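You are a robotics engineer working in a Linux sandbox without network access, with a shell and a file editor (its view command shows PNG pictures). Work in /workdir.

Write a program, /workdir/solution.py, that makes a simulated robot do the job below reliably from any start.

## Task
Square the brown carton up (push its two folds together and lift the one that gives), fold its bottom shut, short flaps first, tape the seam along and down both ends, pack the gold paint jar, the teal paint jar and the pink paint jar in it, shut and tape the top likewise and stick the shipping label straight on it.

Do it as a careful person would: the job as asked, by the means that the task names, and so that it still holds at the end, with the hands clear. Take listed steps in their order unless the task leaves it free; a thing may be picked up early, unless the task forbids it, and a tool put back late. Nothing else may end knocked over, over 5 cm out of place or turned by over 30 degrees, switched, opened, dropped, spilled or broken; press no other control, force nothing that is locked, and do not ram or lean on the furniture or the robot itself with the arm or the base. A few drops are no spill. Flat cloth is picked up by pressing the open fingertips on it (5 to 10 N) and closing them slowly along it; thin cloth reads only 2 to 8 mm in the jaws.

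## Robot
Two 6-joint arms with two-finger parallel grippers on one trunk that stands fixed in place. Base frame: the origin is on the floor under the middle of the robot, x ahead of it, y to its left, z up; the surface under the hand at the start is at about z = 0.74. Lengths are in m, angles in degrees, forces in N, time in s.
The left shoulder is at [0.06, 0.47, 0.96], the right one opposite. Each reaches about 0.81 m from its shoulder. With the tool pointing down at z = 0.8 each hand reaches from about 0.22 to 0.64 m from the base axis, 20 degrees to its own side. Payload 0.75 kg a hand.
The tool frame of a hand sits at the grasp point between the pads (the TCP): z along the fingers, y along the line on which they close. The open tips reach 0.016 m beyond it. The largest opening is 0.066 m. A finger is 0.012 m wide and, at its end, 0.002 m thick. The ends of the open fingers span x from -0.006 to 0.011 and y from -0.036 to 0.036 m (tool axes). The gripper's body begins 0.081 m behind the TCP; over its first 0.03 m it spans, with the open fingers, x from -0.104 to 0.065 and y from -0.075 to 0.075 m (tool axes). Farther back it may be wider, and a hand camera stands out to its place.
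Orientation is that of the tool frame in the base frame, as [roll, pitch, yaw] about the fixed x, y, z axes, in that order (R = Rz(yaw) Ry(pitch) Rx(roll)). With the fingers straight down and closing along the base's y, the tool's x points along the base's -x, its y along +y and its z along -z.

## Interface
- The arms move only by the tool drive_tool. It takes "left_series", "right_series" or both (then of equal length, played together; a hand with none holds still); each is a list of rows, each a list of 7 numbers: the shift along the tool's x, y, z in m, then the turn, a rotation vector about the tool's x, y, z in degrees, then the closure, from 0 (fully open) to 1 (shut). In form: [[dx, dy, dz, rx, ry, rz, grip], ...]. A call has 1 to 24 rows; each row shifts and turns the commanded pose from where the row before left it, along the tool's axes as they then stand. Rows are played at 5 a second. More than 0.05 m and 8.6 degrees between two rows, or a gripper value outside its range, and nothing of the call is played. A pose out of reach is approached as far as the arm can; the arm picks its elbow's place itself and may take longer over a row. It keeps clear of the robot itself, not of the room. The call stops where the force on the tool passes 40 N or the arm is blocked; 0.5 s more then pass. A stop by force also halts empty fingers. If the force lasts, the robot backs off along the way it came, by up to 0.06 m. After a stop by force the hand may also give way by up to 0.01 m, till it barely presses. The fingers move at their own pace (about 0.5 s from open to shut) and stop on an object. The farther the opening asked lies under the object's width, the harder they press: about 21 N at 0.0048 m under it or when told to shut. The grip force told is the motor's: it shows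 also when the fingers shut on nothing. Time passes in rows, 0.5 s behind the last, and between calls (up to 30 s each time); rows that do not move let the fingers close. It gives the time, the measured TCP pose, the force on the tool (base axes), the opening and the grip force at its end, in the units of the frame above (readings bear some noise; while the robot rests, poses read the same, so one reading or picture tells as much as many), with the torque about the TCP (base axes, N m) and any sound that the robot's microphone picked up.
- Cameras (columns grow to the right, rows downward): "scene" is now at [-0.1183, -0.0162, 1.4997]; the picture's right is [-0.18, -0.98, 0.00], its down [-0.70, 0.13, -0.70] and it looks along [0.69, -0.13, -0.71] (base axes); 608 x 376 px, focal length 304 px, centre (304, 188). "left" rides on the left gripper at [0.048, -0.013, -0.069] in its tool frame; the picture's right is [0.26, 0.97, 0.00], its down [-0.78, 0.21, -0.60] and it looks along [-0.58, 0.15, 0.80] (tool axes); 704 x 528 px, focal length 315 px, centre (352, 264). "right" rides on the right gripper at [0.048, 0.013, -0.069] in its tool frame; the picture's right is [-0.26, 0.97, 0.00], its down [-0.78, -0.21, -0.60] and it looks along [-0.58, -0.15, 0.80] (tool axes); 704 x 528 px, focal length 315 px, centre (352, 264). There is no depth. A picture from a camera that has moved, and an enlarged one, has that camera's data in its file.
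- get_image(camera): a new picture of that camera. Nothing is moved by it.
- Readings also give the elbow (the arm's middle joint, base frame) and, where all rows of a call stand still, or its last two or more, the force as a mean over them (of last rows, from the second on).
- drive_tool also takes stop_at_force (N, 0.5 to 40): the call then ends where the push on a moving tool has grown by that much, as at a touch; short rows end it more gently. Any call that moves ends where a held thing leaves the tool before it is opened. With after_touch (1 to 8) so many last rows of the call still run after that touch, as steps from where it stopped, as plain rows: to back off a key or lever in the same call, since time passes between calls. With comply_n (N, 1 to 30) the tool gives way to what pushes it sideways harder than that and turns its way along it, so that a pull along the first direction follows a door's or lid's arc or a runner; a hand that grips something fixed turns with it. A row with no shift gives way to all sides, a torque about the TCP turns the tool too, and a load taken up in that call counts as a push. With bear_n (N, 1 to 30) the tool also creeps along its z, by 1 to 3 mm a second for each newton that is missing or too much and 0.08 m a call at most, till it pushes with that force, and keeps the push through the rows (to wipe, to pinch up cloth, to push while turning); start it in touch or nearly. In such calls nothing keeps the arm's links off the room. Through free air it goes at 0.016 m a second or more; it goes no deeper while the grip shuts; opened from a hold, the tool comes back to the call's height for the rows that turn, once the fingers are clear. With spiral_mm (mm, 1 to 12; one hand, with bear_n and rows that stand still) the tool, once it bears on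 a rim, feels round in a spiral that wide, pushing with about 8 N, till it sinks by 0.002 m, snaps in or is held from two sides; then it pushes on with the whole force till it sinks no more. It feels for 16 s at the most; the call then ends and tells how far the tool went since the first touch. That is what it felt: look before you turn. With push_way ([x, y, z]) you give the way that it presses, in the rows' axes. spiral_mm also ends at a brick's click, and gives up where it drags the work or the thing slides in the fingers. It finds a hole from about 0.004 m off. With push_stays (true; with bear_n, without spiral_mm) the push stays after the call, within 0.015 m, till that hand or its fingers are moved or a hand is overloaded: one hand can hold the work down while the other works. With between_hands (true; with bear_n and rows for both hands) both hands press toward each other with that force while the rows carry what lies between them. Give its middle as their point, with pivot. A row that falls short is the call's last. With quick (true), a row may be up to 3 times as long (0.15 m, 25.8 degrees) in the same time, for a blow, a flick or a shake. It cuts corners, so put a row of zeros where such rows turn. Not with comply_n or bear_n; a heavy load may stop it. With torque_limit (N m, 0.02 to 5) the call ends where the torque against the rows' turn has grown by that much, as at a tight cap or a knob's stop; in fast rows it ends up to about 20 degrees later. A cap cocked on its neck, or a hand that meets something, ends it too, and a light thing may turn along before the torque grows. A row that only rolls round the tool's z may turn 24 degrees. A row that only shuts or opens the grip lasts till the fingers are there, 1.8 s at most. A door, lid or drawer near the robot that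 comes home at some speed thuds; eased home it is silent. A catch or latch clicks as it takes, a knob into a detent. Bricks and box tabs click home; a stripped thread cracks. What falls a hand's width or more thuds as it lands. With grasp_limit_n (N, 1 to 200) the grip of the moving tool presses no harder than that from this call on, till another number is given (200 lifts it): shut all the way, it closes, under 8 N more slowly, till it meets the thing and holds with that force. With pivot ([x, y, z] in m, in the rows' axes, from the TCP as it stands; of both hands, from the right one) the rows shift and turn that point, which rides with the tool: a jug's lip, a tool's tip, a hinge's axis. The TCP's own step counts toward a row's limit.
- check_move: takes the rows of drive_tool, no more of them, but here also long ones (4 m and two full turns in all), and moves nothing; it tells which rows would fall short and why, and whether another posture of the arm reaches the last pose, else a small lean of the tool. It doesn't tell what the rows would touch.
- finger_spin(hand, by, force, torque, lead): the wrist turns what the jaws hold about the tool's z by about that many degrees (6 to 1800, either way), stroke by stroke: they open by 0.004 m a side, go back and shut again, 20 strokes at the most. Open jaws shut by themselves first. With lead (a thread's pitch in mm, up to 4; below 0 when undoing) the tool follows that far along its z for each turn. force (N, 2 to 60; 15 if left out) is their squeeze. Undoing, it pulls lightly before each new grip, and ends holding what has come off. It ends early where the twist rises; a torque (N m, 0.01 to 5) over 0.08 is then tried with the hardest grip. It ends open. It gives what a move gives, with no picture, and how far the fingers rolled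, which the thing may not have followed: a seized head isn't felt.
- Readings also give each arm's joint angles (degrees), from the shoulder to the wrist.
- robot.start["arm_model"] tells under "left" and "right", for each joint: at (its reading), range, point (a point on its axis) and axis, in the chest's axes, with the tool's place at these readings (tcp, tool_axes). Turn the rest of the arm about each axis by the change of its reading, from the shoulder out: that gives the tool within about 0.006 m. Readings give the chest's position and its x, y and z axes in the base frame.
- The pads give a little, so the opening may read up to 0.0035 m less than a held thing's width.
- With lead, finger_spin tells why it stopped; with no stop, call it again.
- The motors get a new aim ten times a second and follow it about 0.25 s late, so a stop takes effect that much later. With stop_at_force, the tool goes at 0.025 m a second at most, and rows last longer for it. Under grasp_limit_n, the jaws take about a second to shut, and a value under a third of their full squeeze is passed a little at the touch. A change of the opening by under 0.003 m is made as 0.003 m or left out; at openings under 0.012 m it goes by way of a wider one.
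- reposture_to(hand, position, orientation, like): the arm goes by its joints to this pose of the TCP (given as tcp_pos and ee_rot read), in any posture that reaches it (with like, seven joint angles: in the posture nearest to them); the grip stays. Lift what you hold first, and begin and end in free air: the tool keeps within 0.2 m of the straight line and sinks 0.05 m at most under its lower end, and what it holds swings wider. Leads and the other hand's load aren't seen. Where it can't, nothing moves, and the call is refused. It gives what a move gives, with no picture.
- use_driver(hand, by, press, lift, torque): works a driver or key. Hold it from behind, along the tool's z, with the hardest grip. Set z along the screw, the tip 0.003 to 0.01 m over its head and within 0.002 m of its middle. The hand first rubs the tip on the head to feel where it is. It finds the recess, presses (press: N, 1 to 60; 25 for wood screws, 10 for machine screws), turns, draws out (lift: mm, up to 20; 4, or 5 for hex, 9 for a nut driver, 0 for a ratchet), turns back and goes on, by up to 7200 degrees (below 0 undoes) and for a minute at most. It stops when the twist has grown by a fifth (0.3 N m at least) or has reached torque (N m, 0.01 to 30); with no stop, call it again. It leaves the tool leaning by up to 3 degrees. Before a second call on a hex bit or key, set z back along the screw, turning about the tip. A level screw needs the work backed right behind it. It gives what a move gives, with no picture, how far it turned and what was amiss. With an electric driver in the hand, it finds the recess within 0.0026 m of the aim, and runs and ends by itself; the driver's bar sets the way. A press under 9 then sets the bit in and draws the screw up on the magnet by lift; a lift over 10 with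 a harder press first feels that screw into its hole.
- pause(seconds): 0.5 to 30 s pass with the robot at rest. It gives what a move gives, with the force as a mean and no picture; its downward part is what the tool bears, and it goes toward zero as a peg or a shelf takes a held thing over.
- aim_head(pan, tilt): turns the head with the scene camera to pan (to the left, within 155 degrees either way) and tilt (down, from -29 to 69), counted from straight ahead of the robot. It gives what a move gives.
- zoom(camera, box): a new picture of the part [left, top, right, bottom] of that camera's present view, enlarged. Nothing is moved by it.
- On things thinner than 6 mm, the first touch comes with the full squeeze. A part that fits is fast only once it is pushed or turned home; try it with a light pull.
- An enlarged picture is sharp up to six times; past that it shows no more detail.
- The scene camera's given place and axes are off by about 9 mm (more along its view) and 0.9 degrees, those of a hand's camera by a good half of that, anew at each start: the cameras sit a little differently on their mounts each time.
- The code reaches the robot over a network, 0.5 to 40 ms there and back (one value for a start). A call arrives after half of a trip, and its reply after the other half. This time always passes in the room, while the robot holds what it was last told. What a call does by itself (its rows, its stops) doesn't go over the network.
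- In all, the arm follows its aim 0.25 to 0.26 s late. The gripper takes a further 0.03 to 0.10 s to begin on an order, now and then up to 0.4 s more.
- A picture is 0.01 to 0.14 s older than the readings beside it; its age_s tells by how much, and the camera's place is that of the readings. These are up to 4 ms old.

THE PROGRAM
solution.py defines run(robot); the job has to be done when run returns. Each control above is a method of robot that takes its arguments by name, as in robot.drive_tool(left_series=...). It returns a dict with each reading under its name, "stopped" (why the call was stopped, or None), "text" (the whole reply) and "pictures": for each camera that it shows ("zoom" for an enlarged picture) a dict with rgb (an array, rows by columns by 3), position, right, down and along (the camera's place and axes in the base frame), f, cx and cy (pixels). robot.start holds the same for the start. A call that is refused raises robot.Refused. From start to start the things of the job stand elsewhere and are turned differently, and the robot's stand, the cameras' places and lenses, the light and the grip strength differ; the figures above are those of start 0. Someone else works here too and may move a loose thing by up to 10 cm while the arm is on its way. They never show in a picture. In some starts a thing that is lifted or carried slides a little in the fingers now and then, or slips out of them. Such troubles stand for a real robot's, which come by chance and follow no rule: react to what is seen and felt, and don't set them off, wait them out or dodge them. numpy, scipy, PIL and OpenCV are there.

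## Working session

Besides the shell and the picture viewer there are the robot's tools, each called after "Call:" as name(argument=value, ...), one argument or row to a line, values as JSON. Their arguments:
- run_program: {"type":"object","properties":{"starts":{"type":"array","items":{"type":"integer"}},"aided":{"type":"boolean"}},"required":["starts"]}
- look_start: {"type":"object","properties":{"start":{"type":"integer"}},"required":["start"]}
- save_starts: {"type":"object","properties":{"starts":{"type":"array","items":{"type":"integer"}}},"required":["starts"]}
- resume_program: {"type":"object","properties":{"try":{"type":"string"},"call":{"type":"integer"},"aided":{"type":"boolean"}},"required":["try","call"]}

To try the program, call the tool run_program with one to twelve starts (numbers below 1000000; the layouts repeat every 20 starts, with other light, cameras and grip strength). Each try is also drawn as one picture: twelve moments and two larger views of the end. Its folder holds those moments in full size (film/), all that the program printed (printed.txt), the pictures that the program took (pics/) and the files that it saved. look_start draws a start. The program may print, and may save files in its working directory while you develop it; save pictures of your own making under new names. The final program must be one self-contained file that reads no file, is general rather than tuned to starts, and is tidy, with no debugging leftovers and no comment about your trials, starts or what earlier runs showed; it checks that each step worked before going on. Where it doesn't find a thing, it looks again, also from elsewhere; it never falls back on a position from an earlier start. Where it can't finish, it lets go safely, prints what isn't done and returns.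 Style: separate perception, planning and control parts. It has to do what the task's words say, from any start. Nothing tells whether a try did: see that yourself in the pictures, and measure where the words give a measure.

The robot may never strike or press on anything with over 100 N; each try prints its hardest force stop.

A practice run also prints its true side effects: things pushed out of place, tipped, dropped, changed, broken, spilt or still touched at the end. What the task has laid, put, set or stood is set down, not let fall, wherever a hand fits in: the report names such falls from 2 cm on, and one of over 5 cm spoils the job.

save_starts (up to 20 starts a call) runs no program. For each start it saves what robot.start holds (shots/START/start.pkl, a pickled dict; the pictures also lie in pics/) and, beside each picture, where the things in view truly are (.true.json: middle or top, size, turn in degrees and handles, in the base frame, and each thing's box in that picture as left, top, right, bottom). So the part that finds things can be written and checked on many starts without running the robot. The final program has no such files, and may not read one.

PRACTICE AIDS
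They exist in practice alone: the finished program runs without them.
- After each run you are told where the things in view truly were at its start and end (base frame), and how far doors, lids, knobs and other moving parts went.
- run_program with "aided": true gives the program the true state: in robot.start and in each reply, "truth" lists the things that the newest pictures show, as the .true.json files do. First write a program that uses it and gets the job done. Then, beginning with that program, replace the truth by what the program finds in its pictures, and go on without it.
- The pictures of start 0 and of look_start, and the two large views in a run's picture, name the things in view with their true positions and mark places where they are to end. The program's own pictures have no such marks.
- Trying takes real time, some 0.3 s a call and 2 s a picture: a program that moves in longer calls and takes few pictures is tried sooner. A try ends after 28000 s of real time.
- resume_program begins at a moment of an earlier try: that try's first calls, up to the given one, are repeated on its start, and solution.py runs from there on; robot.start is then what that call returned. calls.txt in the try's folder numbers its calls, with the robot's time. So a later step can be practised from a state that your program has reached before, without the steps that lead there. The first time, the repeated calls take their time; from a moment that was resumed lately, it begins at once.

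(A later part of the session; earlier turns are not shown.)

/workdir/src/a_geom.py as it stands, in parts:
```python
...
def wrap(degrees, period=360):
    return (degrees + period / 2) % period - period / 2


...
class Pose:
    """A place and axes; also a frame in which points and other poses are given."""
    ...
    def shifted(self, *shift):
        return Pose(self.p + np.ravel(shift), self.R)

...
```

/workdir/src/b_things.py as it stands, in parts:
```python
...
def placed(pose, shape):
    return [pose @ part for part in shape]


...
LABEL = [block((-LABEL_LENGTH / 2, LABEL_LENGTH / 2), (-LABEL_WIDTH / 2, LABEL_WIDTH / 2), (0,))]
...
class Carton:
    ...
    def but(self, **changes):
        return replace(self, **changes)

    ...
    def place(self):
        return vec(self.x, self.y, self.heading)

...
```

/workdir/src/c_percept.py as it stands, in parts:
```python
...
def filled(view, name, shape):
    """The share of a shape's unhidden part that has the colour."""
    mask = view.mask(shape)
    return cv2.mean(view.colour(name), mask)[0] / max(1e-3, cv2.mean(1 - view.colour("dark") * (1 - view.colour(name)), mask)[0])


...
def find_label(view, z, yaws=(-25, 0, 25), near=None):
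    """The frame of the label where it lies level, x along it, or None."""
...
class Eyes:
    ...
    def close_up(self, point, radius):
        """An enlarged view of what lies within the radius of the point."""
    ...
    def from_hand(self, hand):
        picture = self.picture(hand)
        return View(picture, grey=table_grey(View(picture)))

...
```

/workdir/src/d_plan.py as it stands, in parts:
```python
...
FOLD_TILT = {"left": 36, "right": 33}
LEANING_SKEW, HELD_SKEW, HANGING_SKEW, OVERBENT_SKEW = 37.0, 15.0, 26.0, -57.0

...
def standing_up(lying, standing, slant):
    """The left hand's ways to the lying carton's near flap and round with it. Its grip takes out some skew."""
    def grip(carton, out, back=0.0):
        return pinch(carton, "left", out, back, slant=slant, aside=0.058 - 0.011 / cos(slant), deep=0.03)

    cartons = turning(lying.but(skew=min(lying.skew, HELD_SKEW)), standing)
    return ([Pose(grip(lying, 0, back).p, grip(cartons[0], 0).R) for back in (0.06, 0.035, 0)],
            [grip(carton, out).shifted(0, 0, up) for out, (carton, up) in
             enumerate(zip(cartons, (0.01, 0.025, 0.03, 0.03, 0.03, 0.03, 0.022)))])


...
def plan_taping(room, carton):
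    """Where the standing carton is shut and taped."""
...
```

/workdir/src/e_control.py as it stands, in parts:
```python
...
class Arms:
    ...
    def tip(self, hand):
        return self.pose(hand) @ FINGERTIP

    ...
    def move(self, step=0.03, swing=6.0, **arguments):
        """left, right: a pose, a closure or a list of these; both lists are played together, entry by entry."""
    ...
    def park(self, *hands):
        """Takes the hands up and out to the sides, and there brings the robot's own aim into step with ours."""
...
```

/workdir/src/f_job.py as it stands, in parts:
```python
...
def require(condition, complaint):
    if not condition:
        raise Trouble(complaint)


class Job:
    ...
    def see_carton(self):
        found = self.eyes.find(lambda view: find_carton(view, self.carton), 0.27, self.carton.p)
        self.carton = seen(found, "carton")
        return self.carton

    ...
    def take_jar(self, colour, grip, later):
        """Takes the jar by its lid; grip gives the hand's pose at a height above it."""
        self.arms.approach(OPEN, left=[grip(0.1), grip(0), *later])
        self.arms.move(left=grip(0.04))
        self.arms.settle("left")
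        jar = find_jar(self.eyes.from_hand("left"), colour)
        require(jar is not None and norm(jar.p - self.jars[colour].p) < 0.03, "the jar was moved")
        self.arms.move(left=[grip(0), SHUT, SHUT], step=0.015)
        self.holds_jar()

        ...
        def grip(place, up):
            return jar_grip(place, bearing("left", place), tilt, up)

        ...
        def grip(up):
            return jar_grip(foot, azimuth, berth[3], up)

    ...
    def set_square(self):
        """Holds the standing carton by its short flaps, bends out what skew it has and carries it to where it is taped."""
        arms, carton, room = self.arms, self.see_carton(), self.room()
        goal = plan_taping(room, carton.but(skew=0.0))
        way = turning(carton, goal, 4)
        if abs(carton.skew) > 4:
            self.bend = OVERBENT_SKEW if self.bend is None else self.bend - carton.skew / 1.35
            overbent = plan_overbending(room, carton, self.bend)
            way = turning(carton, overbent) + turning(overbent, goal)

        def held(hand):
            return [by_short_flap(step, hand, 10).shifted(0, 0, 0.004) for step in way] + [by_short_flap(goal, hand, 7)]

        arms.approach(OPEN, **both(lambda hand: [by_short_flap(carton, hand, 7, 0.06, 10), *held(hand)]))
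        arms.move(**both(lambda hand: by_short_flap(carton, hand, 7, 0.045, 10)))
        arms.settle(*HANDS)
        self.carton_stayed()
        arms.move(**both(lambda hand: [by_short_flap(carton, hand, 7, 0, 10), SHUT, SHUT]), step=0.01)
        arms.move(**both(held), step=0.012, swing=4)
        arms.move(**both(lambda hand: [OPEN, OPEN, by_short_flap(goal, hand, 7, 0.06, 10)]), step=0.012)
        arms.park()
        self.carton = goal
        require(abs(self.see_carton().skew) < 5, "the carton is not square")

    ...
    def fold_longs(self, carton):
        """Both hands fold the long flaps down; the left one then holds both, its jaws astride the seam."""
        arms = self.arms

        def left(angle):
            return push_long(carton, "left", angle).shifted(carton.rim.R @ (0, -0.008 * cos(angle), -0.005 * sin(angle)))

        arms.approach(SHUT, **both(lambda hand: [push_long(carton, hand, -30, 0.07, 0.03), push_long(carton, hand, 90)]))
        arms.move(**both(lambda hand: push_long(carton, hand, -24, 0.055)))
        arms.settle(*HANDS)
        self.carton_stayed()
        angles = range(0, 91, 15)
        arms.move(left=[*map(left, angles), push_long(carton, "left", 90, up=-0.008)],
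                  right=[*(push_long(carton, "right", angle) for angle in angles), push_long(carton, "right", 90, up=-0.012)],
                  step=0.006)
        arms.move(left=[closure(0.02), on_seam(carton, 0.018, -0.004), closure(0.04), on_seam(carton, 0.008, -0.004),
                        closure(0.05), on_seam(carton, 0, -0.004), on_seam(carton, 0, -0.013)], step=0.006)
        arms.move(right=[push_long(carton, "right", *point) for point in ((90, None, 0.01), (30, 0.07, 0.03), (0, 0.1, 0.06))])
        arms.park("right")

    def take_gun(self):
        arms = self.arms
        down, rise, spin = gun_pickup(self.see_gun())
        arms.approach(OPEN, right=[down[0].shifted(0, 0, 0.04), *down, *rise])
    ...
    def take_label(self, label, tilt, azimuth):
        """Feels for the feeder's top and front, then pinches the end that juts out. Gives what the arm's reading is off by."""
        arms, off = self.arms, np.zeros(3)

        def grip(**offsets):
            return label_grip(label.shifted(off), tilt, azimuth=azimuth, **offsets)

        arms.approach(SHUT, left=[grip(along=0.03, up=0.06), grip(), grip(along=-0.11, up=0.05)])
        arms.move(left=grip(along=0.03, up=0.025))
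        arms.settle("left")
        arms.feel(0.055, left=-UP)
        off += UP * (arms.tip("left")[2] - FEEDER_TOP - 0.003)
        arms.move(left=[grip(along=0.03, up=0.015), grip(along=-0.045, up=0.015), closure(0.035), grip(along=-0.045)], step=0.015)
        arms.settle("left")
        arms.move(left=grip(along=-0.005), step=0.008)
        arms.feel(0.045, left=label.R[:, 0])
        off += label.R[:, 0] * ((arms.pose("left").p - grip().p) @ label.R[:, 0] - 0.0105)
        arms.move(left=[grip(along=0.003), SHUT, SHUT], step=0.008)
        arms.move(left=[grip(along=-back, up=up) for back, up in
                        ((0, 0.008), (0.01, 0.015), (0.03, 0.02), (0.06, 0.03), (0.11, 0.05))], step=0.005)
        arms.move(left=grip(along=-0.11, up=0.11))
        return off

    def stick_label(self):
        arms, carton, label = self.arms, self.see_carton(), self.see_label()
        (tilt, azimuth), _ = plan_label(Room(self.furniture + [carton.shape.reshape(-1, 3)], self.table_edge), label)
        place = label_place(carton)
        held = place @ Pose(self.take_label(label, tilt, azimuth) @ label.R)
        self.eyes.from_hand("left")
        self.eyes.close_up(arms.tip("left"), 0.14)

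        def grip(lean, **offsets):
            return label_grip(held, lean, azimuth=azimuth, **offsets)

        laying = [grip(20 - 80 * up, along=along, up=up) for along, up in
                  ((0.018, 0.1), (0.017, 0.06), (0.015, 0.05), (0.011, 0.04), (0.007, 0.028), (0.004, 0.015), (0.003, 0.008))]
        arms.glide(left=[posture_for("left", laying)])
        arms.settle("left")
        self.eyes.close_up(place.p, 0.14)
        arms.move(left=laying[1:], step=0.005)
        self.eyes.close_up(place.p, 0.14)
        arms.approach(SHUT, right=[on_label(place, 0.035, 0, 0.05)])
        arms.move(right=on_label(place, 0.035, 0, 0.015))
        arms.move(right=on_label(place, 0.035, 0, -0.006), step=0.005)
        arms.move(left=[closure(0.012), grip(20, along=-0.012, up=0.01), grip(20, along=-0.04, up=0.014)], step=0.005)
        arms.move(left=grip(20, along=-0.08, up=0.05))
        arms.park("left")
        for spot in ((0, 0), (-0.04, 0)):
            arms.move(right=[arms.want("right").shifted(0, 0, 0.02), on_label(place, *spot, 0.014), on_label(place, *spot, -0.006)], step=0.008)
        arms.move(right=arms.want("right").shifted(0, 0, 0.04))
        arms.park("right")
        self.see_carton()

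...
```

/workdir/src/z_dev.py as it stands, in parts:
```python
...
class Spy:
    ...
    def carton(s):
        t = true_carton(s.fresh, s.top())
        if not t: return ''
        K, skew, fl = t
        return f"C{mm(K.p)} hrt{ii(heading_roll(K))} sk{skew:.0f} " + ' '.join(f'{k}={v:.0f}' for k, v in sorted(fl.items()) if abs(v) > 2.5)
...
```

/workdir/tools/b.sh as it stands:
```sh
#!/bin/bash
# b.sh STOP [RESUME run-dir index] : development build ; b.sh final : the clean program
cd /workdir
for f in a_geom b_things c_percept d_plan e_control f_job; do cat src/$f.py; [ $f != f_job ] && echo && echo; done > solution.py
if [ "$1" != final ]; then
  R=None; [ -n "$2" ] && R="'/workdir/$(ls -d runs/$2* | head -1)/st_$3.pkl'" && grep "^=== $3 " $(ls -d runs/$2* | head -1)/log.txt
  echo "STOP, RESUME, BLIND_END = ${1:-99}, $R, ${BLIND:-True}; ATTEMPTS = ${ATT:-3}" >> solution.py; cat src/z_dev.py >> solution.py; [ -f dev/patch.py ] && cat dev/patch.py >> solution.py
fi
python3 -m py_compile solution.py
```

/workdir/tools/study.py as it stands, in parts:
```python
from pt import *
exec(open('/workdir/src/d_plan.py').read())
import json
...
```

View /workdir/v/a.png

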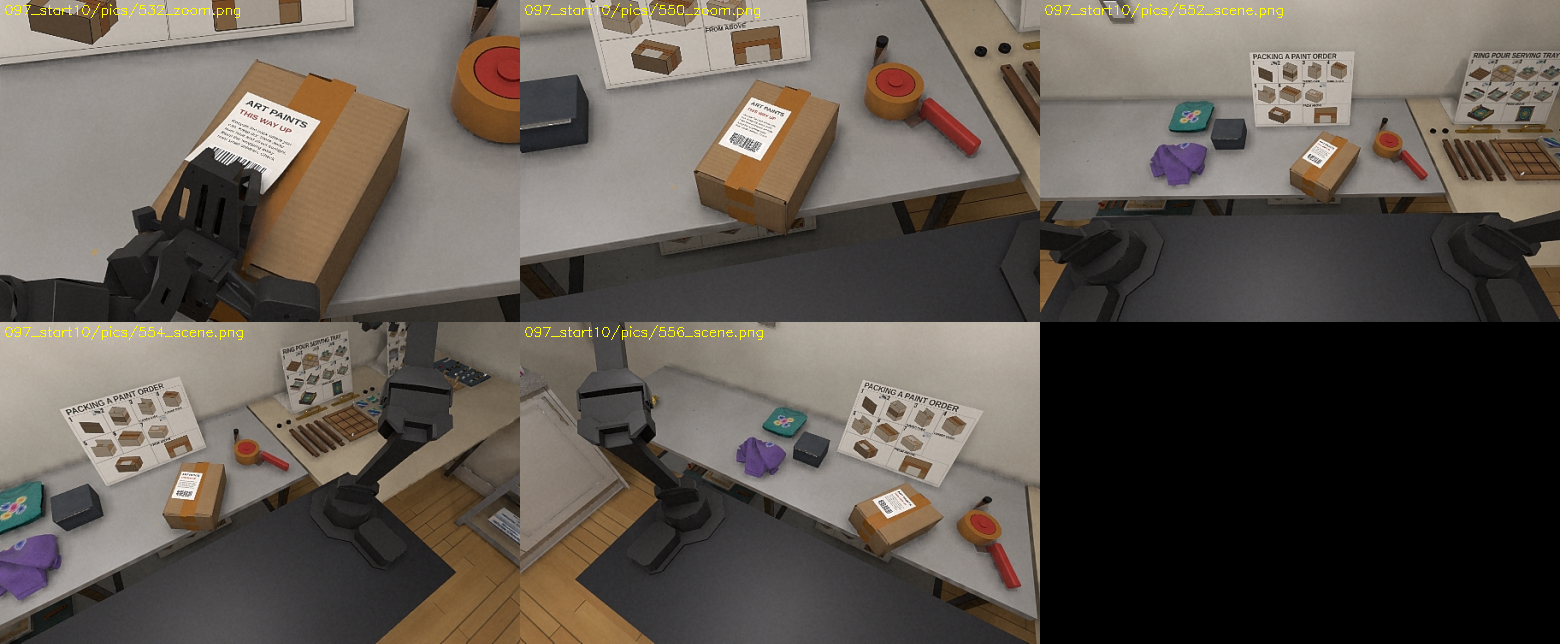

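```bash
cd /workdir && python3 - <<'E'
p='src/f_job.py'; s=open(p).read()
s=s.replace("FEEDER_TOP - 0.003)","FEEDER_TOP - 0.007)").replace("@ label.R[:, 0] - 0.0105)","@ label.R[:, 0] - 0.0195)")
s=s.replace('''        arms.move(left=grip(along=-0.005), step=0.008)
''','''        arms.move(left=grip(along=0.004), step=0.008)
''')
s=s.replace('''        self.eyes.from_hand("left")
        self.eyes.close_up(arms.tip("left"), 0.14)

''','''
''').replace('''        self.eyes.close_up(place.p, 0.14)
        arms.move(left=laying[1:], step=0.005)
        self.eyes.close_up(place.p, 0.14)
''','''        arms.move(left=laying[1:], step=0.005)
        far_half = placed(place @ Pose((0.03, 0, 0)), [LABEL[0] * 0.4])
        require(filled(self.eyes.close_up(place.p, 0.14), "card", far_half) < 0.5, "the label is not in the hand")
''').replace('''        arms.park("right")
        self.see_carton()

''','''        arms.park("right")
        stuck = find_label(self.eyes.close_up(place.p, 0.14), place.p[2], (place.yaw,), place.p)
        require(stuck is not None and abs(wrap(stuck.yaw - place.yaw, 180)) < 10, "the label is not straight on the carton")

''')
s=s.replace('''        if abs(carton.skew) > 4:
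''','''        if carton.may_shear and abs(carton.skew) > 4:
''').replace("goal = plan_taping(room, carton.but(skew=0.0))","goal = plan_taping(room, carton.but(skew=0.0) if carton.may_shear else carton)")
s=s.replace("require(abs(self.see_carton().skew) < 5,","require(abs(self.see_carton().skew) < 5.5,")
open(p,'w').write(s)
p='src/d_plan.py'; s=open(p).read()
s=s.replace("37.0, 15.0, 26.0, -57.0","37.0, 15.0, 28.0, -60.0")
s=s.replace("[grip(carton, out).shifted(0, 0, up) for out, (carton, up) in","[grip(carton, 1.5 * k).shifted(0, 0, up) for k, (carton, up) in")
open(p,'w').write(s)
E
ATT=2 tools/b.sh 18
```

```text
(no output)
```

Call:
run_program(
  starts=[1,5,13],
  aided=true,
)

```text
start 1: the program ran to its end; ended at 132 s after 73 calls; force stops 2, the hardest at 51 N; side effects: none; picture: runs/098_start1/film.png
truly, at the start (base frame, m): brown carton middle [0.41, -0.223, 0.742], turned -99.0 degrees; gold paint jar middle [0.353, 0.092, 0.772], turned 133.0 degrees; brown carton inside top [0.368, -0.216, 0.818], turned -99.0 degrees; teal paint jar middle [0.503, 0.153, 0.772], turned 133.0 degrees; pink paint jar middle [0.468, -0.009, 0.772], turned -176.0 degrees; shipping label middle [0.622, 0.057, 0.815], turned -99.0 degrees; brown carton left bottom flap middle [0.334, -0.175, 0.748], turned to 0.0 degrees (shut 90.0, open 0.0); brown carton front bottom flap middle [0.325, -0.209, 0.742], turned to 0.0 degrees (shut 90.0, open 0.0); brown carton left wall middle [0.416, -0.189, 0.748], turned to 2.0 degrees (shut 90.0, open 0.0); brown carton back bottom flap middle [0.3, -0.357, 0.751], turned to 0.0 degrees (shut 90.0, open 0.0); brown carton back wall middle [0.385, -0.371, 0.751], turned to 178.0 degrees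 (shut 90.0, open 0.0); brown carton left top flap middle [0.497, -0.202, 0.748], turned to 0.0 degrees (shut 90.0, open 0.0); brown carton front top flap middle [0.495, -0.238, 0.742], turned to 0.0 degrees (shut 90.0, open 0.0); brown carton back top flap middle [0.471, -0.385, 0.751], turned to 0.0 degrees (shut 90.0, open 0.0); carton leaflet middle [0.697, -0.25, 0.873], turned -90.0 degrees; purple t-shirt middle [0.399, 0.303, 0.761], its own corners (two of the hem, then the upper outer ends) [[0.356, 0.295, 0.745], [0.342, 0.322, 0.742], [0.385, 0.258, 0.741], [0.342, 0.376, 0.741]], the middle of its top edge [0.438, 0.292, 0.746], 27% lying open
truly, at the end (base frame, m): brown carton middle [0.413, -0.217, 0.742], turned -100.0 degrees; brown carton inside top [0.372, -0.21, 0.818], turned -100.0 degrees; pink paint jar middle [0.349, 0.579, 0.772], turned -106.0 degrees; shipping label middle [0.622, 0.057, 0.815], turned -99.0 degrees; brown carton left bottom flap middle [0.338, -0.168, 0.748], turned to 0.0 degrees (shut 90.0, open 0.0); brown carton right bottom flap middle [0.298, -0.384, 0.744], turned to -0.0 degrees (shut 90.0, open 0.0); brown carton left wall middle [0.419, -0.183, 0.748], turned to 2.0 degrees (shut 90.0, open 0.0); brown carton right wall middle [0.379, -0.4, 0.744], turned to 2.0 degrees (shut 90.0, open 0.0); brown carton front bottom flap middle [0.328, -0.202, 0.742], turned to 0.0 degrees (shut 90.0, open 0.0); brown carton back bottom flap middle [0.301, -0.349, 0.751], turned to 0.0 degrees (shut 90.0, open 0.0); brown carton back wall middle [0.386, -0.365, 0.751], turned to 178.0 degrees (shut 90.0, open 0.0); brown carton left top flap middle [0.5, -0.198, 0.748], turned to 0.0 degrees (shut 90.0, open 0.0); brown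 carton right top flap middle [0.46, -0.414, 0.744], turned to -0.0 degrees (shut 90.0, open 0.0); red tape gun middle [0.452, -0.571, 0.769], turned 8.0 degrees; brown carton front top flap middle [0.498, -0.233, 0.742], turned to 0.0 degrees (shut 90.0, open 0.0); brown carton back top flap middle [0.471, -0.381, 0.751], turned to 0.0 degrees (shut 90.0, open 0.0)
truly, parts that move: brown carton left bottom flap turns from 90 (shut) to 0 (open) degrees: 0 at the start, 0 to 0 on the way, 0 at the end; brown carton front bottom flap turns from 90 (shut) to 0 (open) degrees: 0 at the start, 0 to 0 on the way, 0 at the end; brown carton left wall turns from 90 (shut) to 0 (open) degrees: 2 at the start, 2 to 2 on the way, 2 at the end; brown carton back bottom flap turns from 90 (shut) to 0 (open) degrees: 0 at the start, 0 to 0 on the way, 0 at the end; brown carton back wall turns from 90 (shut) to 0 (open) degrees: 178 at the start, 178 to 178 on the way, 178 at the end; brown carton left top flap turns from 90 (shut) to 0 (open) degrees: 0 at the start, 0 to 0 on the way, 0 at the end; brown carton front top flap turns from 90 (shut) to 0 (open) degrees: 0 at the start, 0 to 0 on the way, 0 at the end; brown carton back top flap turns from 90 (shut) to 0 (open) degrees: 0 at the start, 0 to 0 on the way, 0 at the end
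Trying to slide the flat carton within reach: a hand met something.
ion.py", line 1959, in run
    if not job.attempt(*steps[index]): log('=== GAVE UP'); break
           ~~~~~~~~~~~^^^^^^^^^^^^^^^
  File "solution.py", line 1811, in attempt
    self.let_go()
    ~~~~~~~~~~~^^
  File "solution.py", line 1800, in let_go
    self.arms.move(left=[OPEN, OPEN], right=[OPEN, OPEN])
    ~~~~~~~~~~~~~~^^^^^^^^^^^^^^^^^^^^^^^^^^^^^^^^^^^^^^^
  File "solution.py", line 1282, in move
    self.play(rows, **arguments)
    ~~~~~~~~~^^^^^^^^^^^^^^^^^^^
  File "solution.py", line 1254, in play
    raise Trouble("a hand met something")
<run_path>.Trouble: a hand met something

start 5: the program ran to its end; ended at 457 s after 242 calls; force stops 0; side effects: none; picture: runs/098_start5/film.png
truly, at the start (base frame, m): brown carton middle [0.434, -0.163, 0.742], turned -94.0 degrees; gold paint jar middle [0.418, 0.122, 0.772], turned 7.0 degrees; brown carton inside top [0.392, -0.16, 0.818], turned -94.0 degrees; teal paint jar middle [0.329, 0.074, 0.772], turned -33.0 degrees; pink paint jar middle [0.45, 0.039, 0.772], turned 170.0 degrees; shipping label middle [0.618, 0.073, 0.815], turned -72.0 degrees; brown carton front bottom flap middle [0.348, -0.157, 0.742], turned to 0.0 degrees (shut 90.0, open 0.0); brown carton left bottom flap middle [0.354, -0.122, 0.748], turned to 0.0 degrees (shut 90.0, open 0.0); brown carton left wall middle [0.436, -0.128, 0.748], turned to 2.0 degrees (shut 90.0, open 0.0); brown carton back bottom flap middle [0.339, -0.307, 0.751], turned to 0.0 degrees (shut 90.0, open 0.0); brown carton back wall middle [0.425, -0.312, 0.751], turned to 178.0 degrees (shut 90.0, open 0.0); brown carton left top flap middle [0.519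, -0.133, 0.748], turned to 0.0 degrees (shut 90.0, open 0.0); brown carton front top flap middle [0.52, -0.168, 0.742], turned to 0.0 degrees (shut 90.0, open 0.0); brown carton back top flap middle [0.511, -0.318, 0.751], turned to 0.0 degrees (shut 90.0, open 0.0); carton leaflet middle [0.673, -0.232, 0.873], turned -92.0 degrees; purple t-shirt middle [0.399, 0.303, 0.761], its own corners (two of the hem, then the upper outer ends) [[0.356, 0.295, 0.745], [0.342, 0.322, 0.742], [0.385, 0.258, 0.741], [0.342, 0.377, 0.741]], the middle of its top edge [0.438, 0.292, 0.746], 27% lying open
truly, at the end (base frame, m): brown carton middle [0.315, -0.046, 0.864], turned -17.0 degrees; pink paint jar middle [0.47, 0.498, 0.772], turned -138.0 degrees; shipping label middle [0.618, 0.073, 0.815], turned -72.0 degrees
truly, parts that move: brown carton front bottom flap turns from 90 (shut) to 0 (open) degrees: 0 at the start, -12.9 to 0.5 on the way, -1.8 at the end; brown carton left bottom flap turns from 90 (shut) to 0 (open) degrees: 0 at the start, -10.9 to 172 on the way, 101.5 at the end; brown carton left wall turns from 90 (shut) to 0 (open) degrees: 2 at the start, 2 to 130.2 on the way, 87.4 at the end; brown carton back bottom flap turns from 90 (shut) to 0 (open) degrees: 0 at the start, -0.1 to 37.1 on the way, 21.2 at the end; brown carton back wall turns from 90 (shut) to 0 (open) degrees: 178 at the start, 49.8 to 178 on the way, 92.6 at the end; brown carton left top flap turns from 90 (shut) to 0 (open) degrees: 0 at the start, 0 to 0 on the way, 0 at the end; brown carton front top flap turns from 90 (shut) to 0 (open) degrees: 0 at the start, -4.2 to 3 on the way, 1.2 at the end; brown carton back top flap turns from 90 (shut) to 0 (open) degrees: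 0 at the start, -0.2 to 1.7 on the way, 0.1 at the end
Trying to shut and tape the bottom: the tape did not stick to the far wall.
Trying to shut and tape the bottom: the tape gun is not to be seen.

start 13: the program ran to its end; ended at 108 s after 65 calls; force stops 0; side effects: none; picture: runs/098_start13/film.png
truly, at the start (base frame, m): brown carton middle [0.478, -0.125, 0.742], turned -90.0 degrees; gold paint jar middle [0.353, 0.177, 0.772], turned 94.0 degrees; brown carton inside top [0.436, -0.125, 0.818], turned -90.0 degrees; teal paint jar middle [0.439, 0.2, 0.772], turned -26.0 degrees; pink paint jar middle [0.432, 0.059, 0.772], turned 178.0 degrees; shipping label middle [0.62, 0.13, 0.815], turned -90.0 degrees; brown carton left bottom flap middle [0.396, -0.09, 0.748], turned to 0.0 degrees (shut 90.0, open 0.0); brown carton front bottom flap middle [0.392, -0.125, 0.742], turned to 0.0 degrees (shut 90.0, open 0.0); brown carton left wall middle [0.478, -0.09, 0.748], turned to 2.0 degrees (shut 90.0, open 0.0); brown carton back bottom flap middle [0.392, -0.275, 0.751], turned to 0.0 degrees (shut 90.0, open 0.0); brown carton back wall middle [0.478, -0.275, 0.751], turned to 178.0 degrees (shut 90.0, open 0.0); brown carton left top flap middle [0.56, -0.09, 0.748], turned to 0.0 degrees (shut 90.0, open 0.0); brown carton front top flap middle [0.564, -0.125, 0.742], turned to 0.0 degrees (shut 90.0, open 0.0); purple t-shirt middle [0.449, 0.353, 0.761], its own corners (two of the hem, then the upper outer ends) [[0.406, 0.345, 0.745], [0.392, 0.372, 0.742], [0.435, 0.308, 0.741], [0.392, 0.426, 0.741]], the middle of its top edge [0.488, 0.342, 0.746], 27% lying open; brown carton back top flap middle [0.564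, -0.275, 0.751], turned to 0.0 degrees (shut 90.0, open 0.0); label feeder middle [0.646, 0.13, 0.777], turned -90.0 degrees
truly, at the end (base frame, m): brown carton middle [0.478, -0.125, 0.742], turned -90.0 degrees; teal paint jar middle [0.439, 0.2, 0.772], turned -26.0 degrees; pink paint jar middle [0.432, 0.059, 0.772], turned 178.0 degrees; shipping label middle [0.62, 0.13, 0.815], turned -90.0 degrees
truly, parts that move: brown carton left bottom flap turns from 90 (shut) to 0 (open) degrees: 0 at the start, 0 to 0 on the way, 0 at the end; brown carton front bottom flap turns from 90 (shut) to 0 (open) degrees: 0 at the start, 0 to 0 on the way, 0 at the end; brown carton left wall turns from 90 (shut) to 0 (open) degrees: 2 at the start, 2 to 2 on the way, 2 at the end; brown carton back bottom flap turns from 90 (shut) to 0 (open) degrees: 0 at the start, 0 to 0 on the way, 0 at the end; brown carton back wall turns from 90 (shut) to 0 (open) degrees: 178 at the start, 178 to 178 on the way, 178 at the end; brown carton left top flap turns from 90 (shut) to 0 (open) degrees: 0 at the start, 0 to 0 on the way, 0 at the end; brown carton front top flap turns from 90 (shut) to 0 (open) degrees: 0 at the start, 0 to 0 on the way, 0 at the end; brown carton back top flap turns from 90 (shut) to 0 (open) degrees: 0 at the start, 0 to 0 on the way, 0 at the end
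Trying to move the gold jar aside: the jar is not in the hand.
Trying to move the teal jar aside: the jar was moved.
Trying to move the teal jar aside: the jar was moved.
```

```bash
cd /workdir; for r in runs/098*; do echo $r; grep -E "^===|SAYS|!!.*(reach|force|left the)" $r/log.txt | cut -c1-150; done
```

```text
runs/098_start1
=== 0 look over the table (after call 0, t=0.0, real 0)
=== 1 move the gold jar aside (after call 19, t=6.8, real 35)
=== 2 move the teal jar aside (after call 30, t=50.7, real 76)
=== 3 move the pink jar aside (after call 42, t=76.6, real 116)
=== 4 slide the flat carton within reach (after call 56, t=106.5, real 163)
#70 !! stopped in row 2 (right hand): the force on the tool passed its limit at 44 N (the readings are from after the stop); the commanded pose is now
>> SAYS Trying to slide the flat carton within reach: a hand met something.
#71 !! stopped in row 2 (right hand): the force on the tool passed its limit at 51 N (the readings are from after the stop); the commanded pose is now
=== CRASH Traceback (most recent call last):
runs/098_start13
=== 0 look over the table (after call 0, t=0.0, real 0)
=== 1 move the gold jar aside (after call 19, t=6.1, real 34)
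#27 !! stopped in row 5 (left hand): the held thing left the tool; the commanded pose is now the measured one 
>> SAYS Trying to move the gold jar aside: the jar is not in the hand.
=== 2 move the teal jar aside (after call 43, t=71.0, real 107)
>> SAYS Trying to move the teal jar aside: the jar was moved.
>> SAYS Trying to move the teal jar aside: the jar was moved.
=== GAVE UP
runs/098_start5
=== 0 look over the table (after call 0, t=0.0, real 0)
=== 1 move the gold jar aside (after call 19, t=6.5, real 36)
=== 2 move the teal jar aside (after call 30, t=49.5, real 76)
=== 3 move the pink jar aside (after call 42, t=75.2, real 117)
=== 4 slide the flat carton within reach (after call 55, t=101.9, real 155)
=== 5 open the carton (after call 84, t=144.1, real 222)
=== 6 stand the carton up (after call 125, t=208.0, real 353)
=== 7 square the carton (after call 140, t=241.5, real 410)
=== 8 fold the bottom's short flaps (after call 157, t=277.0, real 476)
=== 9 shut and tape the bottom (after call 175, t=328.0, real 566)
>> SAYS Trying to shut and tape the bottom: the tape did not stick to the far wall.
>> SAYS Trying to shut and tape the bottom: the tape gun is not to be seen.
=== GAVE UP
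```

```bash
cd /workdir && ls && wc -l src/* && ls runs | tail -8
```

```text
__pycache__
dev
log.txt
old
pics
runs
shots
solution.py
src
start0
tools
v
  182 src/a_geom.py
  138 src/b_things.py
  338 src/c_percept.py
  480 src/d_plan.py
  184 src/e_control.py
  488 src/f_job.py
  141 src/z_dev.py
 1951 total
093_start10
094_start10
095_start10
096_start10
097_start10
098_start1
098_start13
098_start5
```

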